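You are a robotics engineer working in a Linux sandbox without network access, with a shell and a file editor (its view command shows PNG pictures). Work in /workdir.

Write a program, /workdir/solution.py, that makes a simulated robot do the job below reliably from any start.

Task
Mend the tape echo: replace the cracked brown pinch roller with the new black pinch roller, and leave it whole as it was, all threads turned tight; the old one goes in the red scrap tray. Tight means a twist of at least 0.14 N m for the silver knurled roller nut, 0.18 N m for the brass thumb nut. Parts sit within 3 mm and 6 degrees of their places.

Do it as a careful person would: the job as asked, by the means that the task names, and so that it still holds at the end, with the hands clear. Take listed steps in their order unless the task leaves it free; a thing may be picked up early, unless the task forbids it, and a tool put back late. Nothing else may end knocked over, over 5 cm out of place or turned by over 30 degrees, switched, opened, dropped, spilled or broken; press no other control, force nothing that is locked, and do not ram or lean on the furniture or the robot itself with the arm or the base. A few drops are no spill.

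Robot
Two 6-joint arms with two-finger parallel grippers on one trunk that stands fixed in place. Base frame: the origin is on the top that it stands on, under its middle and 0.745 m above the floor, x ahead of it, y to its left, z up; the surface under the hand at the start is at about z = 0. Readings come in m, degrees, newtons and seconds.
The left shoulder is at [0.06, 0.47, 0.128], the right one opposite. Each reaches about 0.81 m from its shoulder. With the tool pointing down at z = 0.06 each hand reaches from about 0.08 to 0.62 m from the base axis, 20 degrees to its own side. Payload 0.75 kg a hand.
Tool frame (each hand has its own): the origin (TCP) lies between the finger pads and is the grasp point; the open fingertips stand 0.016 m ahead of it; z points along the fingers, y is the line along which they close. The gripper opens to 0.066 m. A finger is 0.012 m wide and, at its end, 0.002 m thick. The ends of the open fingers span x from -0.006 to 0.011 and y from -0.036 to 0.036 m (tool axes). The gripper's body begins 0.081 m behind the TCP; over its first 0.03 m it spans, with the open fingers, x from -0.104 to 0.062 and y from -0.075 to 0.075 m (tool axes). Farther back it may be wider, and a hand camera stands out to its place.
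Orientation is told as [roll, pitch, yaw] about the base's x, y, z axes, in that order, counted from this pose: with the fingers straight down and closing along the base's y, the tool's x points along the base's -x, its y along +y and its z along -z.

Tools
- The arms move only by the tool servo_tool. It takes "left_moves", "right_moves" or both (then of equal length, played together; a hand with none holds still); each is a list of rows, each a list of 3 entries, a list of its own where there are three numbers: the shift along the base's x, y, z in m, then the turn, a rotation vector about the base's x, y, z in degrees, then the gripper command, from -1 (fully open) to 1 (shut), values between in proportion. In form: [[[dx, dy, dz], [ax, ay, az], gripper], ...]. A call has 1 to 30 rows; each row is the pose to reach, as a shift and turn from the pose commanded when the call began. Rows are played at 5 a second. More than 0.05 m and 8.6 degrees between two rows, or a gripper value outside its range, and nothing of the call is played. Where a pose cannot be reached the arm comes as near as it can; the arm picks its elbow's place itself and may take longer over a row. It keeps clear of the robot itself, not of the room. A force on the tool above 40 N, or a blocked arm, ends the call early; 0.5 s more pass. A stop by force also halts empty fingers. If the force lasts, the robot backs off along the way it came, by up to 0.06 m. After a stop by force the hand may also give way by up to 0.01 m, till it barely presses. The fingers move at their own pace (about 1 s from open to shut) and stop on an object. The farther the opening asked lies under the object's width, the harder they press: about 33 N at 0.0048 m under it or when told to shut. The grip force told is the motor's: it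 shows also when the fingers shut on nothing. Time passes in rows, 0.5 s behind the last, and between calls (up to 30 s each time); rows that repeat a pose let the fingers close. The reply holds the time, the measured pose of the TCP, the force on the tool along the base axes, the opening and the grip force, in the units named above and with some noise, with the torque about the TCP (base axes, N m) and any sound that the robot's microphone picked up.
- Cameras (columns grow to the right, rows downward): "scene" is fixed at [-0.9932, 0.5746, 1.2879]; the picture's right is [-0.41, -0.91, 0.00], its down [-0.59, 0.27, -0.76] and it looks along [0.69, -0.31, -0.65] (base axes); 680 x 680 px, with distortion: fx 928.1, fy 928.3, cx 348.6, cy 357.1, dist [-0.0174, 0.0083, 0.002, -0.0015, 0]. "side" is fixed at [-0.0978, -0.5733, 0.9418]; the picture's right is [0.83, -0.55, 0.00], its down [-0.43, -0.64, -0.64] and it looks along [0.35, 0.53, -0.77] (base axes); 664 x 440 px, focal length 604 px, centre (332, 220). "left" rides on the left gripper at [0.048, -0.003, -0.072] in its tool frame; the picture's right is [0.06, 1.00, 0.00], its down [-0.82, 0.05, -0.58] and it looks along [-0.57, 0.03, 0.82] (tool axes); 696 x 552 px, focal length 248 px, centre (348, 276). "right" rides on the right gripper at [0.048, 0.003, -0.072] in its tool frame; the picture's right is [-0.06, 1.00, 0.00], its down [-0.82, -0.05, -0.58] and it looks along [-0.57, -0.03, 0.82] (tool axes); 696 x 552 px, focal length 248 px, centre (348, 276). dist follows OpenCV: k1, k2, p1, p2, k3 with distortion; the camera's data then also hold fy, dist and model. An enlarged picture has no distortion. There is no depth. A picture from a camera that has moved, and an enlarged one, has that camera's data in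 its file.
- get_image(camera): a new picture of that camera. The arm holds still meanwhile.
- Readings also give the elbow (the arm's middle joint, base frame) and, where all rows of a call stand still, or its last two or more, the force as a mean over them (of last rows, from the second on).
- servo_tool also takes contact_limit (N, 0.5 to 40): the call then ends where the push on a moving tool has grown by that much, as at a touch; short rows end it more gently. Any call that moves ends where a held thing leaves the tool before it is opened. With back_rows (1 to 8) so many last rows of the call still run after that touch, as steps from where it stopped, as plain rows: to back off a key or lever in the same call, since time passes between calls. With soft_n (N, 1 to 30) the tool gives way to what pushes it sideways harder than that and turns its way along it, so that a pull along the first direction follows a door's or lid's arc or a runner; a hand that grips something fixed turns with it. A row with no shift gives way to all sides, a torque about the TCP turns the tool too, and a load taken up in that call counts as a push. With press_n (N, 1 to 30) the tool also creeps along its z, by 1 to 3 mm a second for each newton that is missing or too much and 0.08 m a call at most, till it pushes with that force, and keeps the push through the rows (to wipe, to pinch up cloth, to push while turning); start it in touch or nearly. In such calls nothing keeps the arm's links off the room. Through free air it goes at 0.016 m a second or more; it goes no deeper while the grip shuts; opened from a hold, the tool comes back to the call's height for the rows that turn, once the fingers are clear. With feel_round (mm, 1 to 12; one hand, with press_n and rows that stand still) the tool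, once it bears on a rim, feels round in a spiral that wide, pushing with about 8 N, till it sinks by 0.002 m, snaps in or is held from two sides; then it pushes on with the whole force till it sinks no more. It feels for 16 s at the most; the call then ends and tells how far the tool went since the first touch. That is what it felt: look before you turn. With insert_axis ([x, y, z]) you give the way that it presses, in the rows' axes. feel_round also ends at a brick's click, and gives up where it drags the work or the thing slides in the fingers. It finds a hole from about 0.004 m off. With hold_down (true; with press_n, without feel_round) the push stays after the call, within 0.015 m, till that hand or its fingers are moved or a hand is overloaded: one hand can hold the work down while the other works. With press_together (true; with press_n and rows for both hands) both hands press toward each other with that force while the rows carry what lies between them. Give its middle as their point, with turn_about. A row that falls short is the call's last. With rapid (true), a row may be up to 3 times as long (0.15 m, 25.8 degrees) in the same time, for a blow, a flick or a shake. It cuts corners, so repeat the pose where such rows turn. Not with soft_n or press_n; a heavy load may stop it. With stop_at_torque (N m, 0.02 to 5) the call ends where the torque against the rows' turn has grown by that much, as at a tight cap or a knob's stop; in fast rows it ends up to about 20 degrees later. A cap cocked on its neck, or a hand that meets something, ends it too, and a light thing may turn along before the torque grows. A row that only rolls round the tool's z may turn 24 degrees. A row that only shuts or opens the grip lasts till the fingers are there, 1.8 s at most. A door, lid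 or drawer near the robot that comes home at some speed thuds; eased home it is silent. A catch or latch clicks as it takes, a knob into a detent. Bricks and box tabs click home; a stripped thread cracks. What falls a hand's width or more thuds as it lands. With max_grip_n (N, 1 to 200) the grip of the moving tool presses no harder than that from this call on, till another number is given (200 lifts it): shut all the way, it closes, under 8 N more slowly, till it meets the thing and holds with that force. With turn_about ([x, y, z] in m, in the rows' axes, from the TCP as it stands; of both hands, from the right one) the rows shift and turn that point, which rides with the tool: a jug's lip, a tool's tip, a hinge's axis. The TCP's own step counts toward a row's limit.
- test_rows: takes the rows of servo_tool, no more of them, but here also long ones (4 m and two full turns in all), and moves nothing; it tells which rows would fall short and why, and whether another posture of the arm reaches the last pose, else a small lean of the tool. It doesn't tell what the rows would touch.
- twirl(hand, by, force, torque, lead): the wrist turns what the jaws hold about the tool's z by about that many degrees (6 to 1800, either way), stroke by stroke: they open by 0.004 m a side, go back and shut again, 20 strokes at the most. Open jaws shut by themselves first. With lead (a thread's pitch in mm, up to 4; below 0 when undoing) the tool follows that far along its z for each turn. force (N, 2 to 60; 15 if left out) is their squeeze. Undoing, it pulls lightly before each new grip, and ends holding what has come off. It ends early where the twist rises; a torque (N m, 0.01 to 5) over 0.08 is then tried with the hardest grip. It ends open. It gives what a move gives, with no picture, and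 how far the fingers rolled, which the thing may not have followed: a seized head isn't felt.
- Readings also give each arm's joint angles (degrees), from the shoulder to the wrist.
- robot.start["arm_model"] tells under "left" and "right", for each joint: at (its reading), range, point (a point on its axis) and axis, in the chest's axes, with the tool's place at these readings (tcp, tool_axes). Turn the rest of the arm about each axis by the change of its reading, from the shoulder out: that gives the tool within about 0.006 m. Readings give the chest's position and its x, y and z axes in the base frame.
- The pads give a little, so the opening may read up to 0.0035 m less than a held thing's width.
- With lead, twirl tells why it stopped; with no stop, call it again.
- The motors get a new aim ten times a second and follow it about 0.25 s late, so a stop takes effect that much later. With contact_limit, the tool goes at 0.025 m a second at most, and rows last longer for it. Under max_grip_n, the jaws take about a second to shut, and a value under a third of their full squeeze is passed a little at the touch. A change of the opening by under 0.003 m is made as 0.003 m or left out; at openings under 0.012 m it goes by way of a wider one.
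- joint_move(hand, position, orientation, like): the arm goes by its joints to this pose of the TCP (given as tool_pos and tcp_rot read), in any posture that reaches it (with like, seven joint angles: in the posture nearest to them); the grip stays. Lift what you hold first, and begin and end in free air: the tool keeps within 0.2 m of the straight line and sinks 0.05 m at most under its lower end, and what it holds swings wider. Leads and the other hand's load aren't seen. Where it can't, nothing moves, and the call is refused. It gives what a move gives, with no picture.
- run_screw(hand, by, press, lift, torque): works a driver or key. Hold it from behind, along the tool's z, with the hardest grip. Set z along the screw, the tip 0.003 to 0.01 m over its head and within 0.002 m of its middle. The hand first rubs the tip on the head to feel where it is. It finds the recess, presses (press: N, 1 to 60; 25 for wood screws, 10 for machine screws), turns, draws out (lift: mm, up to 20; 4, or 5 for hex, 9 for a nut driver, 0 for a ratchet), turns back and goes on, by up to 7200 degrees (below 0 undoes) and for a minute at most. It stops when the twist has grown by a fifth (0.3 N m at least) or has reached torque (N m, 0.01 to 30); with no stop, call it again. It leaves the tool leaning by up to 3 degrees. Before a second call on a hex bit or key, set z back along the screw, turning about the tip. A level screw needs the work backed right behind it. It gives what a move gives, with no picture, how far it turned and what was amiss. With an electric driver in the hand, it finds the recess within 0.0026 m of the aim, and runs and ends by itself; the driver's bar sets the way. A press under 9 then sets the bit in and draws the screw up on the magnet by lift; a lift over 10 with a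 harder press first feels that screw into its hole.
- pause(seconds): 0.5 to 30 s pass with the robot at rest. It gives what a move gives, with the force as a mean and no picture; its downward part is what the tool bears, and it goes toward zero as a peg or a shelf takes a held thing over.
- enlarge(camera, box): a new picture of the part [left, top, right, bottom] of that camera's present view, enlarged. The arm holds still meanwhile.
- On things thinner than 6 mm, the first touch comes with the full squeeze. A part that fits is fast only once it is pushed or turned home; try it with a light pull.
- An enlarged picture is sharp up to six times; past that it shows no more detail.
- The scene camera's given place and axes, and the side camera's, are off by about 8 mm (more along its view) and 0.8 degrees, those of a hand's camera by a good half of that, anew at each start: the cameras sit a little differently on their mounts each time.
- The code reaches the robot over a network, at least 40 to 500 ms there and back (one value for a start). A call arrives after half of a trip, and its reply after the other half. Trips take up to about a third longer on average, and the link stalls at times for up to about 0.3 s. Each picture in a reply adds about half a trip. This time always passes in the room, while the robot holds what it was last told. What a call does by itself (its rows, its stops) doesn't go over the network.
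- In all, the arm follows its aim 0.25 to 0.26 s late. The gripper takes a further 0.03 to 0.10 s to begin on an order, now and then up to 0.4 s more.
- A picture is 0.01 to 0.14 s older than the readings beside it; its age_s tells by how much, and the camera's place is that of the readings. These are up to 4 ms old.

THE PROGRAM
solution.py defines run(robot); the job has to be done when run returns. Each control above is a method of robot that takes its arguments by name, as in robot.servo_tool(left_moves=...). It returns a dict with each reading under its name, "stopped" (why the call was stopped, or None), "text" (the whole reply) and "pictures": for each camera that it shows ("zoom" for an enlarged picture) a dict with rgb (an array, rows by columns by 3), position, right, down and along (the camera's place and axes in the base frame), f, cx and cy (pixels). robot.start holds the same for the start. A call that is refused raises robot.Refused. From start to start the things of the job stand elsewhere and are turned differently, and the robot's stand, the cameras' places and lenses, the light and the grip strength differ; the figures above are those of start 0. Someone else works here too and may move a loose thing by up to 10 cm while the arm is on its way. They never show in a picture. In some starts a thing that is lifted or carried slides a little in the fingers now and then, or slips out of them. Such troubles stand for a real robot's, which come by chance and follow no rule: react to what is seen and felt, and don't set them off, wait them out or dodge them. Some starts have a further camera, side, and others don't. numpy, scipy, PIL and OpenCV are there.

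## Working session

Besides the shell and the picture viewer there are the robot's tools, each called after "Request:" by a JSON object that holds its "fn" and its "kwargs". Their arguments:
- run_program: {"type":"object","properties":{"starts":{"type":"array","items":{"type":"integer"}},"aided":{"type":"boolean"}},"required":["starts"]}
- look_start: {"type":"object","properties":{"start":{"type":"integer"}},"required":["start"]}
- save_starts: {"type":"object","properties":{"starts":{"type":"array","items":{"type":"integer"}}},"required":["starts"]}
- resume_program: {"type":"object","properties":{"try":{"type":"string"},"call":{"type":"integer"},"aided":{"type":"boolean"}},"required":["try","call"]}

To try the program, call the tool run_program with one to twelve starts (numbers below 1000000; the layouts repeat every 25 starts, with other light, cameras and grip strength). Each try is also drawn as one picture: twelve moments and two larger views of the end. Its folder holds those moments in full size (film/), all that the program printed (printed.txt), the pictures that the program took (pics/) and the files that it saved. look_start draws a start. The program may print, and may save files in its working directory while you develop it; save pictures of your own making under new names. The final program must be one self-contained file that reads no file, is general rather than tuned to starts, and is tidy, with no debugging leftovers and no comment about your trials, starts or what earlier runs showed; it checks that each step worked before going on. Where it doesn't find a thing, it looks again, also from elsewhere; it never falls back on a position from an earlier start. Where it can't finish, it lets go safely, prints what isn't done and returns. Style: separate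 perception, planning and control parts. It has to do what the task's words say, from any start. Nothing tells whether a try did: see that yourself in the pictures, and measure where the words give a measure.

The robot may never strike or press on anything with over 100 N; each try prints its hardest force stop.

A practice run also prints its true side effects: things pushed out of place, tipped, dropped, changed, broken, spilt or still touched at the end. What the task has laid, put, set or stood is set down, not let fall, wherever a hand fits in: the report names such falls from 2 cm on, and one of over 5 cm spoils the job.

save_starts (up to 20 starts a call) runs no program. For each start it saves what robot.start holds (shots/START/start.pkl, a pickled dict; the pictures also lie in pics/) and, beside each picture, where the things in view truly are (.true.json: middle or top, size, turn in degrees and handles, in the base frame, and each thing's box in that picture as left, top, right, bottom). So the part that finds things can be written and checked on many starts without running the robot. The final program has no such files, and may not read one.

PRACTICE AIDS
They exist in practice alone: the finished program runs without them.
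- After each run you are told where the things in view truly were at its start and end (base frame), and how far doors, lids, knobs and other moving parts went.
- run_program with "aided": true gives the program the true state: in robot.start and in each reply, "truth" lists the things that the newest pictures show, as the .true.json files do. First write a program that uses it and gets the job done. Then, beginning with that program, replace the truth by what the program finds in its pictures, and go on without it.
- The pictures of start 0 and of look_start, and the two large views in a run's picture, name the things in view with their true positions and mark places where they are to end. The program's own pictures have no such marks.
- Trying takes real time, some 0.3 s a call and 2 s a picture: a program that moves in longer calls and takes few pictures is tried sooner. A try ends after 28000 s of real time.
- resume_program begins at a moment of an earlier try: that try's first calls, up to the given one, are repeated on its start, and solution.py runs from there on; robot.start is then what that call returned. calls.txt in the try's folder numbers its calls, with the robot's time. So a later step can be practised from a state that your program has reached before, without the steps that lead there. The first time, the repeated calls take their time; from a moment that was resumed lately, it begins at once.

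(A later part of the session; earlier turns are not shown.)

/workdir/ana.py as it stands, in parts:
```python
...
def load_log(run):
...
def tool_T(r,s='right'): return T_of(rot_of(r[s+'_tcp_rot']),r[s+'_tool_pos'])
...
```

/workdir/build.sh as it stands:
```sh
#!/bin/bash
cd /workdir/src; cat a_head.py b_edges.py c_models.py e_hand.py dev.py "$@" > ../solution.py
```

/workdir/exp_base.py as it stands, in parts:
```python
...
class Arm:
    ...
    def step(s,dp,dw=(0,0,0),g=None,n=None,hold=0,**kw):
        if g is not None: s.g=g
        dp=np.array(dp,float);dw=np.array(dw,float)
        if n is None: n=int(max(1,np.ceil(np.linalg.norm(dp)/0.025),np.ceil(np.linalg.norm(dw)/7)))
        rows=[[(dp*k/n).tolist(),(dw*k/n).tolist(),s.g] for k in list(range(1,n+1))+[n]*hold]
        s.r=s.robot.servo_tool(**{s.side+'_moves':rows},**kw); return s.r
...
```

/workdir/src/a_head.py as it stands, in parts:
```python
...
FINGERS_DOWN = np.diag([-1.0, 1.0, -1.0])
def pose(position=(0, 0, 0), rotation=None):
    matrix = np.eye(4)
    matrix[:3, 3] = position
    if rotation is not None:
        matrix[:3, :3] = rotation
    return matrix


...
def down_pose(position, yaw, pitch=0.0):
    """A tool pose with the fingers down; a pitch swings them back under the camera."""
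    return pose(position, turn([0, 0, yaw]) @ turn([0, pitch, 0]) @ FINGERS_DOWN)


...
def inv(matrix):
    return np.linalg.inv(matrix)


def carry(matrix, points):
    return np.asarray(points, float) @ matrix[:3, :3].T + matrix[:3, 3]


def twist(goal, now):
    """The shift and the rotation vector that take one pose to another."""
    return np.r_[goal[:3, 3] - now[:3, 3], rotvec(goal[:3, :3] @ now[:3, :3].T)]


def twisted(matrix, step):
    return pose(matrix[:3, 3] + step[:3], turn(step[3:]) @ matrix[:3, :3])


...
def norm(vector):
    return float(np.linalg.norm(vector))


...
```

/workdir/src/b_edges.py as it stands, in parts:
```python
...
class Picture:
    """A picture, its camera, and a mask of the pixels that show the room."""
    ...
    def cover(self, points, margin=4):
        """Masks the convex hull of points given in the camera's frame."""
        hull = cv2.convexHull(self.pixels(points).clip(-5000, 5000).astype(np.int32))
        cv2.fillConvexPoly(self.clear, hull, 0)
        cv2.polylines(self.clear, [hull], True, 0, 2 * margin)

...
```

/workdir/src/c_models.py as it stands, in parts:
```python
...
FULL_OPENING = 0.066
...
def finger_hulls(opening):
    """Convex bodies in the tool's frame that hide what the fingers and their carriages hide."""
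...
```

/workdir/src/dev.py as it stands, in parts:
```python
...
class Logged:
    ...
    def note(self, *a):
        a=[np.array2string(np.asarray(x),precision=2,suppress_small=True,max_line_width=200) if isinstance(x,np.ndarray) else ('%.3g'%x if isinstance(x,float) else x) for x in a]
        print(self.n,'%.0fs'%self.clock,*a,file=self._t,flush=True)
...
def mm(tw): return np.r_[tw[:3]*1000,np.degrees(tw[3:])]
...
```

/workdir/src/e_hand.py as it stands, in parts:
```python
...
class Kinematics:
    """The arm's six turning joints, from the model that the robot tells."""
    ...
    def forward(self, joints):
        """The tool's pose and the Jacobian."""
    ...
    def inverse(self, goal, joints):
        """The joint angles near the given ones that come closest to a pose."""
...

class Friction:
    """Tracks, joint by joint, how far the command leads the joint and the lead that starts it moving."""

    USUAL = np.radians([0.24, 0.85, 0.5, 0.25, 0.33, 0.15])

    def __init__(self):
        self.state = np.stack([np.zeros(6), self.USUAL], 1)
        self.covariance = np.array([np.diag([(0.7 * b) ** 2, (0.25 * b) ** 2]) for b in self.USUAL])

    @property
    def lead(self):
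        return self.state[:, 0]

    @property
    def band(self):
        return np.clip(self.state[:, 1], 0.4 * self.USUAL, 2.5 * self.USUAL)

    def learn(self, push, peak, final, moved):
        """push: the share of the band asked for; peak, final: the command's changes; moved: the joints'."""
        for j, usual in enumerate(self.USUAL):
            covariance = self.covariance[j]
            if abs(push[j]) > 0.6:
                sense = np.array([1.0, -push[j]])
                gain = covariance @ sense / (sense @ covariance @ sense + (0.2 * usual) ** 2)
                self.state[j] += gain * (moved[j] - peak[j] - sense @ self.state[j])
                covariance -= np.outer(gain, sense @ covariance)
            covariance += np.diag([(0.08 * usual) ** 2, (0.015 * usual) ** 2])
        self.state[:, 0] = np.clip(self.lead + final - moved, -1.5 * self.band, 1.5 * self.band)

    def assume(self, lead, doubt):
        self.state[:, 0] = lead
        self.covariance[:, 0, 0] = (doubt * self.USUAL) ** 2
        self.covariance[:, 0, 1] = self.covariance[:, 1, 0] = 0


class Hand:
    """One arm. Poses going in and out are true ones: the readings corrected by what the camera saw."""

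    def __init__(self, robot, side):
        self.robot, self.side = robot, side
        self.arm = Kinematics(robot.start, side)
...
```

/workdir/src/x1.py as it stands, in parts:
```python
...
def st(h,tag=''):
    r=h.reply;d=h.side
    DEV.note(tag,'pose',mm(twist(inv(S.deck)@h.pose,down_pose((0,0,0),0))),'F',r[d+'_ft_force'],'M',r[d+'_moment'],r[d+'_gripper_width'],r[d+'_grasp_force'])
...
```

View /workdir/start0/pics/000_scene.png

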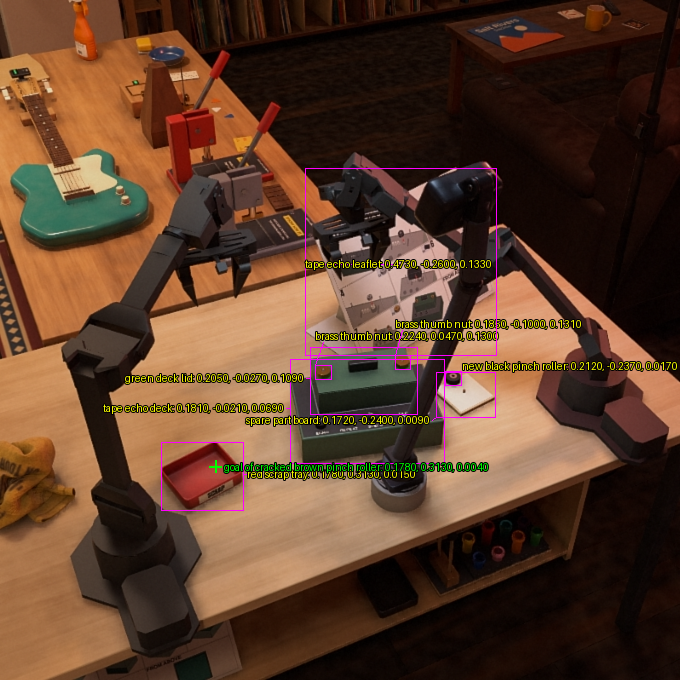

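```bash
cd /workdir && cat runs/006_start6/trace.txt | cut -c1-330 | sed -n 130,190p; cat runs/005_start6/trace.txt | cut -c1-420 | sed -n 1,70p
```

```text
143 298s  pose [ -0.84  -0.73 155.05   0.15   0.79  -0.04] F [-0.2, -0.8, -11.9] M [0.55, 0.21, -0.02] 0.056 33
144 298s [{'name': 'green deck lid', 'centre': [0.23, -0.168, 0.118], 'size': [0.186, 0.1, 0.077], 'yaw': -66.0, 'tilt': 4, 'foot_top_z': [0.072, 0.164]}]
145 300s    <servo_tool> STOP stopped in row 5 (right hand): the held thing left the tool; the commanded pose is now the measured one stopped in row 5 (right hand): the held thing left the tool; the commanded pose is now the measured one
145 300s  pose [  3.22   0.7  190.08  -0.4   -0.19   0.2 ] F [0.4, 1.6, -3.1] M [0.06, -0.07, 0.02] 0.0224 0.1
146 300s [{'name': 'green deck lid', 'centre': [0.231, -0.167, 0.109], 'size': [0.186, 0.1, 0.077], 'yaw': -67.0, 'tilt': 0, 'foot_top_z': [0.07, 0.147]}]
147 302s  pose [  3.22  -0.48 217.33  -0.47   0.41  -0.15] F [1.3, 2.6, -0.3] M [-0.14, 0.06, -0.03] 0 23.7
148 302s [{'name': 'green deck lid', 'centre': [0.231, -0.167, 0.109], 'size': [0.186, 0.1, 0.077], 'yaw': -67.0, 'tilt': 0, 'foot_top_z': [0.07, 0.147]}]
149 305s  pose [  0.85   1.97 248.43  -0.17   0.4    0.19] F [-0.6, -0.3, -1.8] M [0.07, -0.09, -0.01] 0 24.1
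150 305s [{'name': 'green deck lid', 'centre': [0.231, -0.167, 0.109], 'size': [0.186, 0.1, 0.077], 'yaw': -67.0, 'tilt': 0, 'foot_top_z': [0.07, 0.147]}]
153 313s lowered 24.5 pose [-140.01 -435.93   70.64    1.11   -1.35  -23.25] F [0.5, -0.6, 2.4] M [0.08, 0.15, 0.04] 0 23.9
153 313s [{'name': 'green deck lid', 'centre': [0.231, -0.167, 0.109], 'size': [0.186, 0.1, 0.077], 'yaw': -67.0, 'tilt': 0, 'foot_top_z': [0.07, 0.147]}]
160 323s fix [12.42 -0.04 -1.03  0.23 -1.12 -0.36] 126 0.746 1.18
160 323s     off [-0.02 -0.63  0.44 -0.57 -0.52 -2.47] slack [-16.82  -0.22   0.47  -0.45   0.7   -0.02]
162 326s fix [-0.6  -0.81  1.65  0.14  0.47  0.05] 90 0.9 1.14
162 326s     off [ 0.12 -0.65  0.48 -0.58 -0.48 -2.4 ] slack [-16.32   0.62  -1.11  -0.34   0.19  -0.07]
164 328s fix [-2.78 -0.68 -0.39 -0.25  0.29  0.23] 84 0.622 1.22
164 328s     off [ 0.24 -0.51  0.31 -0.56 -0.5  -2.66] slack [-13.34   1.84  -0.91   0.07   0.06  -0.25]
166 333s fix [-2.68  6.12  6.12  0.68  0.48 -0.13] 120 0.945 1.19
166 333s     off [ 0.17 -0.56  0.39 -0.61 -0.52 -2.72] slack [-7.72 -2.6  -6.85 -0.33 -0.62 -0.11]
166 333s [{'name': 'tape echo deck', 'centre': [0.21, -0.177, 0.069], 'size': [0.27, 0.17, 0.137], 'yaw': -66.0, 'tilt': 0, 'foot_top_z': [0.0, 0.137]}, {'name': 'new black pinch roller', 'centre': [0.21, -0.451, 0.015], 'size': [0.032, 0.03, 0.014], 'yaw': 107.0, 'tilt': 36, 'foot_top_z': [-0.002, 0.032]}, {'name': 'green deck 
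2 3s mount [-5.46  3.46  2.23  0.    0.09  0.16] 98 1
3 3s fix [-1.24  0.1  -2.46 -0.16  0.81 -2.59] 266 0.917 0.457
3 3s     off [ 0.09 -0.17 -0.28 -0.42 -0.26 -0.33] slack [-0.    0.    0.03 -0.   -0.01  0.01]
5 6s fix [ 0.12  1.65  0.49 -0.13 -0.23 -0.08] 170 0.829 0.362
5 6s     off [ 0.04 -0.11 -0.3  -0.31 -0.27 -1.3 ] slack [ 0.22 -0.64 -0.18  0.01  0.14  0.07]
7 9s fix [-1.55 -0.51  0.18 -0.28  0.43 -0.03] 167 0.944 0.256
7 9s     off [ 0.01 -0.06 -0.33 -0.32 -0.43 -2.38] slack [ 0.14  0.01 -0.2   0.31 -0.1   0.07]
10 13s fix [ 0.48 -0.1   0.23 -0.16  0.12  0.02] 119 0.915 0.222
10 13s     off [ 0.01  0.01 -0.39 -0.32 -0.56 -2.34] slack [-0.17 -0.05 -0.28  0.38 -0.11  0.04]
11 15s       nudge [ 1.89  0.   -1.49 -0.03 -0.11  0.01] [0.13 0.79 0.29 0.1  0.36 0.06]
12 16s       nudge [-0.12 -0.29 -1.3  -0.25 -0.08  0.02] [0.11 0.84 0.29 0.12 0.36 0.06]
13 18s       nudge [-0.01 -0.4  -1.2  -0.13  0.17  0.02] [0.1  0.84 0.29 0.1  0.36 0.06]
14 20s       nudge [ 0.18 -0.29 -0.9  -0.15 -0.05  0.01] [0.1  0.84 0.29 0.1  0.36 0.06]
15 20s fix [-0.07 -0.24 -0.08  0.04  0.09  0.03] 99 0.884 0.147
15 20s     off [ 0.01  0.04 -0.42 -0.33 -0.66 -2.33] slack [-0.13  0.14 -0.14  0.29 -0.17  0.01]
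16 22s       nudge [-0.73 -0.55 -1.03 -0.21  0.25  0.28] [0.1  0.84 0.29 0.1  0.35 0.06]
17 23s       nudge [-0.24 -0.25 -0.82 -0.14  0.07  0.08] [0.1  0.84 0.29 0.1  0.35 0.06]
18 25s       nudge [ 0.36 -0.15 -0.72 -0.2  -0.06  0.08] [0.1  0.84 0.29 0.1  0.35 0.06]
19 26s       nudge [-0.84  0.25 -0.91  0.05  0.14  0.08] [0.1  0.84 0.29 0.1  0.34 0.06]
20 26s fix [ 0.13 -0.06  0.17 -0.01 -0.05 -0.05] 101 0.91 0.149
20 26s     off [ 0.01  0.07 -0.46 -0.34 -0.72 -2.33] slack [-0.2   0.12 -0.24  0.22 -0.1   0.04]
21 29s       nudge [-0.69 -0.54 -1.18 -0.27 -0.14  0.03] [0.1  0.84 0.31 0.1  0.34 0.06]
22 30s       nudge [-1.69 -0.34 -1.29 -0.15  0.12  0.03] [0.12 0.84 0.33 0.1  0.34 0.06]
23 32s       nudge [-0.99 -0.34 -0.89 -0.21 -0.01  0.03] [0.12 0.84 0.34 0.1  0.34 0.06]
24 33s       nudge [-0.48  0.16 -0.67  0.01 -0.04  0.12] [0.13 0.84 0.34 0.1  0.34 0.06]
25 33s fix [-0.05  0.19  0.14  0.01 -0.    0.02] 103 0.92 0.147
25 33s     off [ 0.01  0.1  -0.49 -0.34 -0.76 -2.35] slack [-0.07 -0.03 -0.31  0.17 -0.08  0.02]
25 33s at nut pose [  2.18  76.05 142.25  -0.02  -0.11   0.09] F [-1.9, -1.1, -1.5] M [0.16, -0.05, 0.01] 0.0441 0.1
27 36s gripped pose [  1.9   75.93 142.39  -0.01  -0.14   0.1 ] F [0.9, 1.1, -0.5] M [0.02, -0.03, 0.02] 0.0273 16.2
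30 62s    <twirl>  fingers rolled: -360.0 | strokes: 3
30 62s twirled pose [ -1.57  75.98 144.28   0.3    0.11 178.8 ] F [0.5, 0.8, 1.6] M [-0.1, 0.06, -0.03] 0.042 0
31 62s [([0.197, -0.093, 0.131], -86.0, 0), ([0.257, -0.233, 0.131], -67.0, 0)]
32 98s    <twirl>  fingers rolled: -360.0 | strokes: 3
32 98s twirled pose [  0.99  76.09 143.79   0.16   0.09 177.7 ] F [-0.5, -0.4, 0.1] M [0.12, -0.1, -0.02] 0.0413 0
33 98s [([0.197, -0.093, 0.132], -88.0, 0), ([0.257, -0.233, 0.131], -67.0, 0)]
34 134s    <twirl>  fingers rolled: -360.0 | strokes: 3
34 134s twirled pose [ -0.32  76.09 144.86   0.66   0.33 176.61] F [0.6, 2.7, 0.8] M [-0.1, 0.09, -0.03] 0.0413 0.1
35 134s [([0.197, -0.093, 0.133], -88.0, 0), ([0.257, -0.233, 0.131], -67.0, 0)]
36 170s    <twirl>  fingers rolled: -360.0 | strokes: 3
36 170s twirled pose [ -0.29  76.17 146.45   0.86   0.58 175.5 ] F [0.7, 1.6, 0.6] M [-0.14, 0.04, -0.02] 0.0413 0
37 170s [([0.197, -0.093, 0.134], -89.0, 0), ([0.257, -0.233, 0.131], -67.0, 0)]
38 206s    <twirl>  fingers rolled: -360.0 | strokes: 3
38 206s twirled pose [ -1.21  76.32 149.73   1.23   0.78 173.7 ] F [1.0, 0.9, 0.7] M [-0.15, 0.04, 0.03] 0.0413 0
39 206s [([0.197, -0.093, 0.135], -91.0, 0), ([0.257, -0.233, 0.131], -67.0, 0)]
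40 242s    <twirl>  fingers rolled: -360.0 | strokes: 3
40 242s twirled pose [ -0.47  76.3  155.33   1.19   1.31 171.9 ] F [0.1, 1.4, 0.8] M [-0.14, 0.04, -0.03] 0.0409 0.1
41 242s [([0.197, -0.093, 0.136], -94.0, 0), ([0.257, -0.233, 0.131], -67.0, 0)]
42 286s    <twirl> STOP the grip shut on nothing fingers rolled: -210.0 | strokes: 2 | stopped: the grip shut on nothing
42 286s twirled pose [  0.24  77.48 158.73  -0.23   1.04  21.48] F [-0.8, -0.1, 1.2] M [0.12, -0.06, -0.03] 0 26
43 286s [([0.197, -0.093, 0.136], 102.0, 0), ([0.257, -0.233, 0.131], -67.0, 0)]
```

```bash
cd /workdir && cat > t20.py <<'E'
import sys; from ana import *
src=''.join(open('src/'+f).read() for f in ['a_head.py','b_edges.py','c_models.py','e_hand.py']); exec(src)
L=load_log(sys.argv[1]); st=L[0][3]; K=Kinematics(st,'right')
q=K.inverse(tool_T(st),np.radians(st['right_joint angles'])[K.JOINTS])
aim=pose(st['right_tool_pos'],FINGERS_DOWN); qa=q
print('start',st['right_tool_pos'],st['right_tcp_rot'])
for n,name,kw,r in L[1:int(sys.argv[2])]:
    if name!='servo_tool': continue
    a0=aim; qs=[]
    for row in kw['right_moves']:
        aim=twisted(a0,np.r_[row[0],np.radians(row[1])]); qa=K.inverse(aim,qa); qs.append(qa)
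    qn=K.inverse(tool_T(r),np.radians(r['right_joint angles'])[K.JOINTS])
    if r['stopped']: print('STOP'); aim=tool_T(r); qa=qn
    print(n,len(qs),'lead',np.degrees(qa-qn).round(2),'moved',np.degrees(qn-q).round(2),'aim range',np.degrees(np.ptp(qs,axis=0))[:5].round(1)); q=qn
E
python3 t20.py runs/006_start6 42; grep -m3 -n "row's line" runs/006_start6/trace.txt | cut -c1-600; python3 - <<'E'
import sys; sys.path.insert(0,'/workdir')
from ana import *
L=load_log('/workdir/runs/006_start6')
print(L[65][3]['text']); print(L[65][3].keys()); print(L[0][3].keys())
E
```

```text
start [0.341, -0.3994, 0.3262] [-0.1, 0.3, 0.0]
1 11 lead [-0.34 -0.6   0.35  0.25 -0.23 -0.31] moved [ 49.89   6.23   4.64  -0.33 -11.01  26.85] aim range [43.3  9.9  5.3  0.2  9.8]
4 5 lead [-0.24 -0.31 -0.22  0.02 -0.19 -0.22] moved [-2.62  2.11  7.64  0.65 -8.85  0.01] aim range [1.3 1.4 3.2 0.4 4.3]
6 6 lead [-0.37 -0.49  0.21  0.25 -0.74 -0.28] moved [ 8.79 10.81 -8.3  -0.46 -2.45  8.91] aim range [5.6 8.1 6.2 0.3 2. ]
8 1 lead [-0.37 -0.49  0.21  0.25 -0.74 -0.28] moved [0. 0. 0. 0. 0. 0.] aim range [0. 0. 0. 0. 0.]
9 4 lead [-0.45 -0.28 -0.05  0.16 -0.28 -0.28] moved [-0.04  0.38  4.24  0.48 -4.87 -0.11] aim range [0.1 0.8 0.4 0.2 0.4]
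11 5 lead [-0.31 -0.4  -0.1   0.33 -0.24 -0.61] moved [-0.35  1.34  2.6  -0.02 -3.43  0.13] aim range [0.2 0.8 1.1 0.2 1.6]
13 11 lead [-0.15 -0.55  0.35 -0.31 -0.91 -0.76] moved [   0.34    0.87   -1.43   -0.41    2.03 -213.88] aim range [0.7 1.  1.3 1.5 1.9]
14 16 lead [-0.41 -1.11  0.97  0.01 -1.33  0.52] moved [ -0.03   0.54  -0.6    0.29   0.4  327.36] aim range [1.1 1.5 2.  2.2 2.8]
15 4 lead [-0.38 -1.    0.64  0.03 -1.05 -0.12] moved [-0.32 -1.68  2.45  0.18 -2.7   0.51] aim range [0.2 0.8 0.2 0.3 0.4]
16 4 lead [-0.38 -0.97  0.59  0.16 -1.27 -0.26] moved [ 0.02  0.01 -0.07 -0.1   0.35 -0.36] aim range [0.1 0.3 0.2 0.2 0.3]
17 15 lead [-0.42 -1.22  1.1  -0.17 -1.85 -0.57] moved [   0.44    0.37   -0.68   -0.5     0.82 -327.57] aim range [1.5 2.  2.7 3.  3.7]
18 16 lead [-0.61 -1.28  1.06 -0.17 -1.24  0.13] moved [ -0.3    0.15  -0.08   1.    -0.44 327.71] aim range [1.8 2.4 3.2 3.7 4.5]
19 4 lead [-0.45 -1.05  0.41  0.31 -1.01 -0.27] moved [-0.29 -0.79  1.15 -0.93 -0.42  0.71] aim range [0.2 0.7 0.2 0.2 0.3]
20 4 lead [-0.34 -0.94  0.12  0.42 -1.21 -0.21] moved [-0.06 -0.   -0.27  0.31  0.26 -0.42] aim range [0.2 0.6 0.2 0.1 0.3]
21 15 lead [-0.57 -1.3   1.07 -0.06 -1.93 -1.2 ] moved [   0.71    0.45   -1.07   -0.52    0.9  -327.2 ] aim range [1.8 2.3 3.2 3.6 4.5]
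22 15 lead [-0.37 -1.74  1.03  0.14 -1.41  0.25] moved [ -0.72   0.56  -0.11   0.88  -0.29 326.12] aim range [1.9 2.5 3.4 3.9 4.8]
23 4 lead [-0.3  -1.47  0.58  0.37 -1.19 -0.41] moved [ 0.03 -1.22  1.29 -0.54 -0.65  1.13] aim range [0.2 0.7 0.2 0.1 0.3]
24 4 lead [-0.26 -1.37  0.32  0.26 -1.26 -0.38] moved [ 0.02  0.06 -0.26  0.43  0.12 -0.78] aim range [0.2 0.6 0.2 0.1 0.3]
25 15 lead [-0.47 -1.6   1.12 -0.04 -1.87 -0.77] moved [   0.83    0.36   -0.98   -0.98    0.87 -326.89] aim range [2.2 3.  4.  4.5 5.6]
26 15 lead [-0.04 -2.08  0.78 -0.02 -1.47  0.06] moved [ -1.03   0.7    0.05   1.21   0.01 327.06] aim range [2.2 3.  4.  4.6 5.6]
27 4 lead [-0.45 -1.37  0.75  0.31 -1.26 -0.4 ] moved [ 0.68 -1.66  0.62 -0.57 -0.9   0.98] aim range [0.2 0.7 0.2 0.1 0.3]
28 4 lead [-0.32 -1.05  0.65  0.31 -1.58 -0.47] moved [-0.22 -0.03  0.    0.21  0.4  -0.36] aim range [0.2 0.6 0.2 0.1 0.3]
29 15 lead [-0.35 -1.3   1.29  0.06 -1.98 -0.68] moved [   0.65    0.4    -0.83   -1.02    0.67 -327.86] aim range [2.3 3.  4.1 4.6 5.7]
30 15 lead [-0.16 -2.16  0.88  0.16 -1.43  0.37] moved [ -0.79   1.07   0.12   1.14  -0.13 327.01] aim range [2.3 3.  4.1 4.6 5.7]
31 4 lead [-0.3  -1.55  0.68  0.4  -1.23 -0.25] moved [ 0.26 -1.77  0.61 -0.3  -0.6   0.81] aim range [0.2 0.7 0.2 0.  0.3]
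32 4 lead [-0.18 -1.2   0.64  0.37 -1.52 -0.27] moved [-0.19  0.03 -0.06  0.23  0.31 -0.63] aim range [0.2 0.6 0.2 0.1 0.2]
STOP
33 15 lead [0. 0. 0. 0. 0. 0.] moved [  -0.57    1.51   -3.      1.16    4.54 -152.01] aim range [2.5 3.3 4.5 5.1 6.3]
34 8 lead [-0.54 -0.79  1.47  0.71 -2.16 -0.02] moved [  0.6    1.4   -2.27  -0.83   3.27 153.83] aim range [0.2 0.6 0.8 0.4 1.1]
35 5 lead [-0.35 -1.99  1.77  0.62 -2.43 -0.59] moved [-0.22 -1.32  4.83 -0.13 -7.59  0.55] aim range [0.  0.8 2.5 0.1 4. ]
36 4 lead [-0.39 -1.8   1.6   0.74 -2.11 -0.75] moved [ 0.03 -0.47  0.2  -0.2  -0.6  -0.24] aim range [0.2 0.7 0.1 0.1 0.3]
37 16 lead [-0.33 -2.15  2.33 -0.04 -3.23 -0.9 ] moved [   0.57    0.33   -0.72   -0.51    1.1  -329.34] aim range [2.4 3.1 4.2 4.9 5.8]
38 15 lead [-0.14 -2.47  2.03  0.57 -2.7   0.05] moved [ -0.99   0.59  -0.04   1.04  -0.03 326.84] aim range [3.  4.  5.4 6.  7.5]
39 4 lead [-0.47 -1.88  1.83  0.8  -2.57 -0.8 ] moved [ 0.91 -1.49  0.81 -0.76 -0.92  1.64] aim range [0.2 0.7 0.2 0.1 0.2]
40 4 lead [-0.42 -1.59  1.61  0.81 -2.43 -0.82] moved [-0.22 -0.05  0.06  0.21 -0.04 -0.86] aim range [0.2 0.7 0.2 0.1 0.2]
41 15 lead [-0.31 -1.96  2.36  0.38 -3.27 -1.16] moved [   0.67    0.4    -0.79   -1.2     0.88 -327.2 ] aim range [2.9 3.7 5.  5.8 7. ]
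61:65 142s    <servo_tool> STOP stopped in row 8 (right hand): the force on the tool changed by as much as was asked; the commanded pose now lies on the row's line, as far along as the tool got stopped in row 8 (right hand): the force on the tool changed by as much as was asked; the commanded pose now lies on the row's line, as far along as the tool got
115:124 273s    <servo_tool> STOP stopped in row 8 (right hand): the force on the tool changed by as much as was asked; the commanded pose now lies on the row's line, as far along as the tool got stopped in row 8 (right hand): the force on the tool changed by as much as was asked; the commanded pose now lies on the row's line, as far along as the tool got
clock: 142.4
left_tool_pos: [0.301, 0.4694, 0.3262]
left_tcp_rot: [-0.1, 0.4, 0.1]
left_ft_force: [0.9, 0.4, 0.7]
left_moment: [0.01, -0.02, 0.0]
left_gripper_width: 0.0661
left_grasp_force: 0.1
left_joint angles: [0.0, -19.2, 0.0, 90.7, 0.1, 108.8, 0.0]
left_elbow: [0.0179, 0.4699, 0.4312]
right_tool_pos: [0.3447, -0.3611, 0.0163]
right_tcp_rot: [0.8, 0.1, -2.5]
right_ft_force: [-0.2, 0.1, 5.0]
right_moment: [-0.04, 0.07, 0.01]
right_gripper_width: 0.0
right_grasp_force: 25.7
right_joint angles: [20.5, 5.1, 0.0, 128.2, 1.0, 46.6, 22.3]
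right_elbow: [0.1399, -0.44, 0.4219]
right joints allow a turn about the tool's z of: [150.0, -190.0]
chest position: [-0.0, 0.0001, 0.1279]
chest axes: [[1.0, 0.0, 0.0001], [0.0, 1.0, -0.0001], [-0.0001, 0.0001, 1.0]]
stopped in row 8 (right hand): the force on the tool changed by as much as was asked; the commanded pose now lies on the row's line, as far along as the tool got
dict_keys(['stopped', 'text', 'clock', 'left_tool_pos', 'left_tcp_rot', 'left_ft_force', 'left_moment', 'left_gripper_width', 'left_grasp_force', 'left_joint angles', 'left_elbow', 'right_tool_pos', 'right_tcp_rot', 'right_ft_force', 'right_moment', 'right_gripper_width', 'right_grasp_force', 'right_joint angles', 'right_elbow', "right joints allow a turn about the tool's z of", 'chest position', 'chest axes', 'stopped in row 8 (right hand)', 'truth', 'pictures'])
dict_keys(['stopped', 'text', 'clock', 'left_tool_pos', 'left_tcp_rot', 'left_ft_force', 'left_moment', 'left_gripper_width', 'left_grasp_force', 'left_joint angles', 'left_elbow', 'right_tool_pos', 'right_tcp_rot', 'right_ft_force', 'right_moment', 'right_gripper_width', 'right_grasp_force', 'right_joint angles', 'right_elbow', 'chest position', 'chest axes', 'truth', 'arm_model', 'pictures'])
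```

```bash
cd /workdir && sed -i "s/^aim=pose(st\['right_tool_pos'\],FINGERS_DOWN)/aim=tool_T(st)/" t20.py && python3 t20.py runs/006_start6 33 | cut -c1-60
```

```text
start [0.341, -0.3994, 0.3262] [-0.1, 0.3, 0.0]
1 11 lead [-0.42 -0.4   0.13  0.37  0.09 -0.37] moved [ 49.8
4 5 lead [-0.31 -0.11 -0.44  0.14  0.13 -0.29] moved [-2.62 
6 6 lead [-0.45 -0.3  -0.04  0.42 -0.41 -0.38] moved [ 8.79 
8 1 lead [-0.45 -0.3  -0.04  0.42 -0.41 -0.38] moved [0. 0. 
9 4 lead [-0.53 -0.11 -0.29  0.33  0.05 -0.39] moved [-0.04 
11 5 lead [-0.39 -0.23 -0.33  0.49  0.09 -0.73] moved [-0.35
13 11 lead [-0.16 -0.76  0.63 -0.29 -1.3  -0.77] moved [   0
14 16 lead [-0.5  -1.28  1.2   0.19 -1.65  0.39] moved [ -0.
15 4 lead [-0.47 -1.16  0.87  0.22 -1.37 -0.26] moved [-0.32
16 4 lead [-0.47 -1.14  0.82  0.35 -1.59 -0.4 ] moved [ 0.02
17 15 lead [-0.43 -1.42  1.38 -0.15 -2.24 -0.58] moved [   0
18 16 lead [-0.7  -1.45  1.29  0.02 -1.56 -0.  ] moved [ -0.
19 4 lead [-0.54 -1.22  0.64  0.49 -1.33 -0.41] moved [-0.29
20 4 lead [-0.43 -1.1   0.35  0.61 -1.53 -0.34] moved [-0.06
21 15 lead [-0.58 -1.5   1.35 -0.04 -2.32 -1.21] moved [   0
22 15 lead [-0.46 -1.91  1.25  0.33 -1.73  0.11] moved [ -0.
23 4 lead [-0.4  -1.63  0.81  0.56 -1.51 -0.54] moved [ 0.03
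24 4 lead [-0.36 -1.54  0.55  0.45 -1.58 -0.52] moved [ 0.02
25 15 lead [-0.48 -1.8   1.4  -0.02 -2.26 -0.78] moved [   0
26 15 lead [-0.13 -2.25  1.01  0.17 -1.79 -0.08] moved [ -1.
27 4 lead [-0.55 -1.53  0.98  0.49 -1.58 -0.53] moved [ 0.68
28 4 lead [-0.41 -1.21  0.88  0.5  -1.9  -0.61] moved [-0.22
29 15 lead [-0.36 -1.51  1.57  0.08 -2.37 -0.69] moved [   0
30 15 lead [-0.26 -2.33  1.1   0.35 -1.76  0.24] moved [ -0.
31 4 lead [-0.39 -1.71  0.91  0.59 -1.55 -0.39] moved [ 0.26
32 4 lead [-0.27 -1.36  0.87  0.56 -1.84 -0.4 ] moved [-0.19
```

```bash
cd /workdir && cp src/e_hand.py old_e_hand.py && python3 - <<'E'
s=open('src/e_hand.py').read()
head=s[:s.index('class Friction:')]
new='''class Friction:
    """Learns, joint by joint, the command's lead at which the joint is at ease and the play around it."""

    USUAL = np.radians([0.22, 0.85, 0.5, 0.25, 0.33, 0.2])

    def __init__(self):
        self.state = np.stack([np.zeros(6), self.USUAL], 1)
        self.covariance = np.array([np.diag([(0.7 * play) ** 2, (0.25 * play) ** 2]) for play in self.USUAL])

    def lead(self, push=0.0):
        return self.state[:, 0] + push * np.clip(self.state[:, 1], 0.3 * self.USUAL, 2.5 * self.USUAL)

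    def forget(self, share):
        self.covariance[:, 0, 0] += (share * self.USUAL) ** 2

    def learn(self, push, lead):
        """Takes in the leads at which the joints that were pushed one way came to rest."""
        for j in np.flatnonzero(push):
            covariance, sense = self.covariance[j], np.array([1.0, push[j]])
            covariance += np.diag([(0.06 * self.USUAL[j]) ** 2, (0.03 * self.USUAL[j]) ** 2])
            gain = covariance @ sense / (sense @ covariance @ sense + (0.15 * self.USUAL[j]) ** 2)
            self.state[j] += gain * (lead[j] - sense @ self.state[j])
            covariance -= np.outer(gain, sense @ covariance)


class Hand:
    """One arm. Poses going in and out are true ones: the readings corrected by what the camera saw."""

    def __init__(self, robot, side):
        self.robot, self.side = robot, side
        self.arm = Kinematics(robot.start, side)
        self.friction = Friction()
        self.offsets = np.zeros(6)
        self.slack = np.zeros(6)
        self.command = -1.0
        self._take(robot.start)
        self.aim = self.read
        self.told_mount = inv(self.read) @ Picture(robot.start["pictures"][side]).told
        self.mount = self.told_mount

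    # ---- readings

    def _take(self, reply):
        self.reply = reply
        rotation = Rotation.from_euler("xyz", self._reading("tcp_rot"), degrees=True).as_matrix()
        self.read = pose(self._reading("tool_pos"), rotation @ FINGERS_DOWN)
        self.joints = self.arm.inverse(self.read, np.radians(self._reading("joint angles"))[self.arm.JOINTS])
        return reply

    def _reading(self, name):
        return self.reply[f"{self.side}_{name}"]

    @property
    def opening(self):
        return self._reading("gripper_width")

    @property
    def modelled(self):
        """The pose that the readings and the joints' offsets give."""
        return self.arm.forward(self.joints + self.offsets)[0]

    @property
    def pose(self):
        return twisted(self.modelled, self.slack)

    @property
    def position(self):
        return self.pose[:3, 3]

    @property
    def lead(self):
        """How far each joint's command lies ahead of the joint."""
        return self.arm.inverse(self.aim, self.joints) - self.joints

    def _joints_for(self, goal, near):
        return self.arm.inverse(twisted(goal, -self.slack), near + self.offsets) - self.offsets

    def reaches(self, goal):
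        joints = self.arm.inverse(goal, self.joints)
        miss = twist(goal, self.arm.forward(joints)[0])
        return norm(miss[:3]) < 0.001 and norm(miss[3:]) < 0.01 and joints[2] > np.radians(15)

    def miss(self, goal):
        """The distance to a goal, with height and turns counting for less than sideways shifts."""
        return norm(twist(goal, self.pose) * [1, 1, 0.6, 0.04, 0.04, 0.04])

    # ---- pictures

    def look(self, masked=True):
        picture = Picture(self.robot.get_image(camera=self.side)["pictures"][self.side])
        self.read = picture.told @ inv(self.told_mount)
        self.joints = self.arm.inverse(self.read, self.joints)
        picture.camera = self.pose @ self.mount
        if masked:
            for hull in finger_hulls(self.opening):
                picture.cover(carry(inv(self.mount), hull))
        return picture

    # ---- motions

    def play(self, steps, **options):
        """Plays rows, given as twists from the commanded pose, and keeps track of that pose."""
        rows = [[step[:3].tolist(), np.degrees(step[3:]).tolist(), self.command] for step in steps]
        reply = self._take(self.robot.servo_tool(**{f"{self.side}_moves": rows}, **options))
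        if not reply["stopped"]:
            self.aim = twisted(self.aim, steps[-1])
        elif "now the measured one" in reply["stopped"]:
            self.aim = self.read
        else:
            corners = np.vstack([np.zeros(6), steps])
            between = np.vstack([np.linspace(a, b, 12) for a, b in zip(corners, corners[1:])])
            passed = [twisted(self.aim, step) for step in between]
            self.aim = min(passed, key=lambda p: norm(twist(p, self.read) * [1, 1, 1, 0.03, 0.03, 0.03]))
        if reply["stopped"]:
            self.friction.forget(0.5)
        return reply

    def anchor(self):
        """Makes the commanded pose known again, by commanding the present one. For free air only."""
        angles = np.round(Rotation.from_matrix(self.read[:3, :3] @ FINGERS_DOWN).as_euler("xyz", degrees=True), 1)
        position = np.round(self.read[:3, 3], 4)
        self._take(self.robot.joint_move(hand=self.side, position=position.tolist(), orientation=angles.tolist(),
                                         like=self._reading("joint angles")))
        self.aim = pose(position, Rotation.from_euler("xyz", angles, degrees=True).as_matrix() @ FINGERS_DOWN)

    def move(self, *goals, speed=0.035, hold=2, relax=True, **options):
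        """Goes along straight legs, leading each joint through its friction."""
        path, here = [self.joints], self.pose
        for goal in goals:
            leg = twist(goal, here)
            count = int(np.ceil(max(norm(leg[:3]) / speed, norm(leg[3:]) / np.radians(6), 1e-6)))
            for k in range(1, count + 1):
                path.append(self._joints_for(twisted(here, leg * k / count), path[-1]))
            here = goal
        steps = np.diff(path, axis=0)
        pushes = np.sign(steps) * (abs(steps) > np.radians(0.03))
        aims = [joints + self.friction.lead(push) for joints, push in zip(path[1:], pushes)]
        peak = aims[-1]
        aims += [peak] * hold + [path[-1] + self.friction.lead()] * relax
        for first in range(0, len(aims), 26):
            reply = self.play([twist(self.arm.forward(a)[0], self.aim) for a in aims[first:first + 26]], **options)
            if reply["stopped"]:
                return reply
        self.friction.forget(min(0.6, abs(path[-1] - path[0]).max()))
        self.friction.learn(pushes[-1], peak - self.joints)
        return reply

    def settle(self, goal, tolerance=0.0005, tries=4):
        """Nudges the tool until the readings put it at the goal."""
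        for _ in range(tries):
            if self.miss(goal) < tolerance:
                break
            self.move(goal, speed=0.012)
        return self.miss(goal)

    def roll(self, to, rate=23.5, wait=0, lift=0.0, **options):
        """Turns the wrist's last joint, and nothing else, to an angle in degrees."""
        by = np.radians(to) - self.joints[5] - self.lead[5]
        axis = self.aim[:3, 2] * np.sign(self.arm.forward(self.joints)[1][3:, 5] @ self.aim[:3, 2])
        count = max(1, int(np.ceil(abs(by) / np.radians(rate))))
        steps = [np.r_[0, 0, lift, axis * by] * k / count for k in range(1, count + 1)]
        return self.play([np.zeros(6)] * wait + steps, **options)

    def open_to(self, opening):
        self.command = float(np.clip(1 - 2 * opening / FULL_OPENING, -1, 1))

    def grip(self, opening, force=None):
        self.open_to(opening)
        self.play([np.zeros(6)], **({"max_grip_n": force} if force else {}))
        return self.opening
'''
open('src/e_hand.py','w').write(head+new)
E
cat > src/x3.py <<'E'
def ld(h,tag=''): DEV.note(tag,'q6 %.0f'%np.degrees(h.joints[5]),'lead',np.degrees(h.lead),'aim-read',mm(twist(h.aim,h.read)),'M',h.reply['right_moment'])
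def run(robot):
    robot=Logged(robot); h=Hand(robot,'right'); ld(h,'start')
    h.move(down_pose((.27,-.15,.24),0)); ld(h,'moved')
    for a in (165,-165,45): h.roll(a); ld(h,'roll')
    h.anchor(); ld(h,'anchored')
    for a in (165,80,0,-80,-165,-80,0,80,165,-165,165,-165,45): h.roll(a); ld(h,'roll')
    rs=np.random.default_rng(1)
    for i in range(12):
        g=down_pose(np.array((.27,-.15,.24))+rs.uniform(-1,1,3)*(.04 if i%2 else .003),0)
        h.move(g); DEV.note('move',mm(twist(h.pose,g)))
        for k in range(3):
            h.move(g); DEV.note('      nudge',mm(twist(h.pose,g)),np.degrees(h.friction.state[:,0]),np.degrees(h.friction.state[:,1]))
    h.roll(165,lift=.002); ld(h,'roll lift')
    h.roll(-165,rate=70,rapid=True); ld(h,'rapid')
E
./build.sh x1.py x3.py
```

```text
(no output)
```

Request:
{"fn": "run_program", "kwargs": {"starts": [6,0], "aided": true}}

```text
start 6: the program crashed; ended at 120 s after 68 calls; force stops 0; side effects: none; picture: runs/007_start6/film.png
truly, at the start (base frame, m): tape echo deck middle [0.205, -0.172, 0.069], turned -67.0 degrees; new black pinch roller middle [0.21, -0.451, 0.015], turned 107.0 degrees; green deck lid middle [0.227, -0.163, 0.109], turned -67.0 degrees; brass thumb nut middle [0.197, -0.093, 0.13], turned -67.0 degrees; brass thumb nut middle [0.257, -0.233, 0.131], turned -67.0 degrees; echo scrap top [0.245, 0.169, 0.004], turned -101.0 degrees; yellow tour t-shirt middle [0.356, 0.486, 0.031], its own corners (two of the hem, then the upper outer ends) [[0.368, 0.454, 0.009], [0.375, 0.48, 0.001], [0.443, 0.544, 0.001], [0.257, 0.459, 0.002]], the middle of its top edge [0.34, 0.53, 0.002], 21% lying open; tape echo leaflet middle [0.539, -0.385, 0.133], turned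 -93.0 degrees; spare part board middle [0.244, -0.403, 0.009], turned -92.0 degrees; red scrap tray middle [0.245, 0.169, 0.015], turned -101.0 degrees
truly, at the end (base frame, m): tape echo deck middle [0.205, -0.172, 0.069], turned -67.0 degrees; new black pinch roller middle [0.21, -0.451, 0.015], turned 107.0 degrees; green deck lid middle [0.227, -0.163, 0.109], turned -67.0 degrees; brass thumb nut middle [0.197, -0.093, 0.13], turned -67.0 degrees; brass thumb nut middle [0.257, -0.233, 0.131], turned -67.0 degrees; echo scrap top [0.245, 0.169, 0.004], turned -101.0 degrees; yellow tour t-shirt middle [0.356, 0.486, 0.031], its own corners (two of the hem, then the upper outer ends) [[0.368, 0.454, 0.009], [0.375, 0.48, 0.001], [0.443, 0.544, 0.001], [0.257, 0.459, 0.002]], the middle of its top edge [0.34, 0.53, 0.002], 21% lying open; spare part board middle [0.244, -0.403, 0.009], turned -92.0 degrees; tape echo leaflet middle [0.539, -0.385, 0.133], turned -93.0 degrees; red scrap tray middle [0.245, 0.169, 0.015], turned -101.0 degrees
Traceback (most recent call last):
  File "solution.py", line 616, in run
    h.roll(-165,rate=70,rapid=True); ld(h,'rapid')
    ~~~~~~^^^^^^^^^^^^^^^^^^^^^^^^^
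  File "solution.py", line 518, in roll
    return self.play([np.zeros(6)] * wait + steps, **options)
           ~~~~~~~~~^^^^^^^^^^^^^^^^^^^^^^^^^^^^^^^^^^^^^^^^^
  File "solution.py", line 460, in play
    reply = self._take(self.robot.servo_tool(**{f"{self.side}_moves": rows}, **options))
                       ~~~~~~~~~~~~~~~~~~~~~^^^^^^^^^^^^^^^^^^^^^^^^^^^^^^^^^^^^^^^^^^^
  File "solution.py", line 548, in call
    r = getattr(self._r,name)(**kw)
Refused: row 1 steps farther than a row can; nothing moved

start 0: the program crashed; ended at 110 s after 68 calls; force stops 0; side effects: none; picture: runs/007_start0/film.png
truly, at the start (base frame, m): tape echo deck middle [0.181, -0.021, 0.069], turned -105.0 degrees; new black pinch roller middle [0.212, -0.237, 0.017], turned 105.0 degrees; green deck lid middle [0.205, -0.027, 0.109], turned -105.0 degrees; brass thumb nut middle [0.224, 0.047, 0.13], turned -105.0 degrees; brass thumb nut middle [0.185, -0.1, 0.131], turned -105.0 degrees; echo scrap top [0.178, 0.313, 0.004], turned -78.0 degrees; tape echo leaflet middle [0.473, -0.26, 0.133], turned -72.0 degrees; red scrap tray middle [0.178, 0.313, 0.015], turned -78.0 degrees; spare part board middle [0.172, -0.24, 0.009], turned -81.0 degrees
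truly, at the end (base frame, m): tape echo deck middle [0.181, -0.021, 0.069], turned -105.0 degrees; new black pinch roller middle [0.212, -0.237, 0.017], turned 105.0 degrees; green deck lid middle [0.205, -0.027, 0.109], turned -105.0 degrees; brass thumb nut middle [0.224, 0.047, 0.13], turned -105.0 degrees; brass thumb nut middle [0.185, -0.1, 0.131], turned -105.0 degrees; echo scrap top [0.178, 0.313, 0.004], turned -78.0 degrees; tape echo leaflet middle [0.473, -0.26, 0.133], turned -72.0 degrees; spare part board middle [0.172, -0.24, 0.009], turned -81.0 degrees; red scrap tray middle [0.178, 0.313, 0.015], turned -78.0 degrees
Traceback (most recent call last):
  File "solution.py", line 616, in run
    h.roll(-165,rate=70,rapid=True); ld(h,'rapid')
    ~~~~~~^^^^^^^^^^^^^^^^^^^^^^^^^
  File "solution.py", line 518, in roll
    return self.play([np.zeros(6)] * wait + steps, **options)
           ~~~~~~~~~^^^^^^^^^^^^^^^^^^^^^^^^^^^^^^^^^^^^^^^^^
  File "solution.py", line 460, in play
    reply = self._take(self.robot.servo_tool(**{f"{self.side}_moves": rows}, **options))
                       ~~~~~~~~~~~~~~~~~~~~~^^^^^^^^^^^^^^^^^^^^^^^^^^^^^^^^^^^^^^^^^^^
  File "solution.py", line 548, in call
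    r = getattr(self._r,name)(**kw)
Refused: row 1 steps farther than a row can; nothing moved
```

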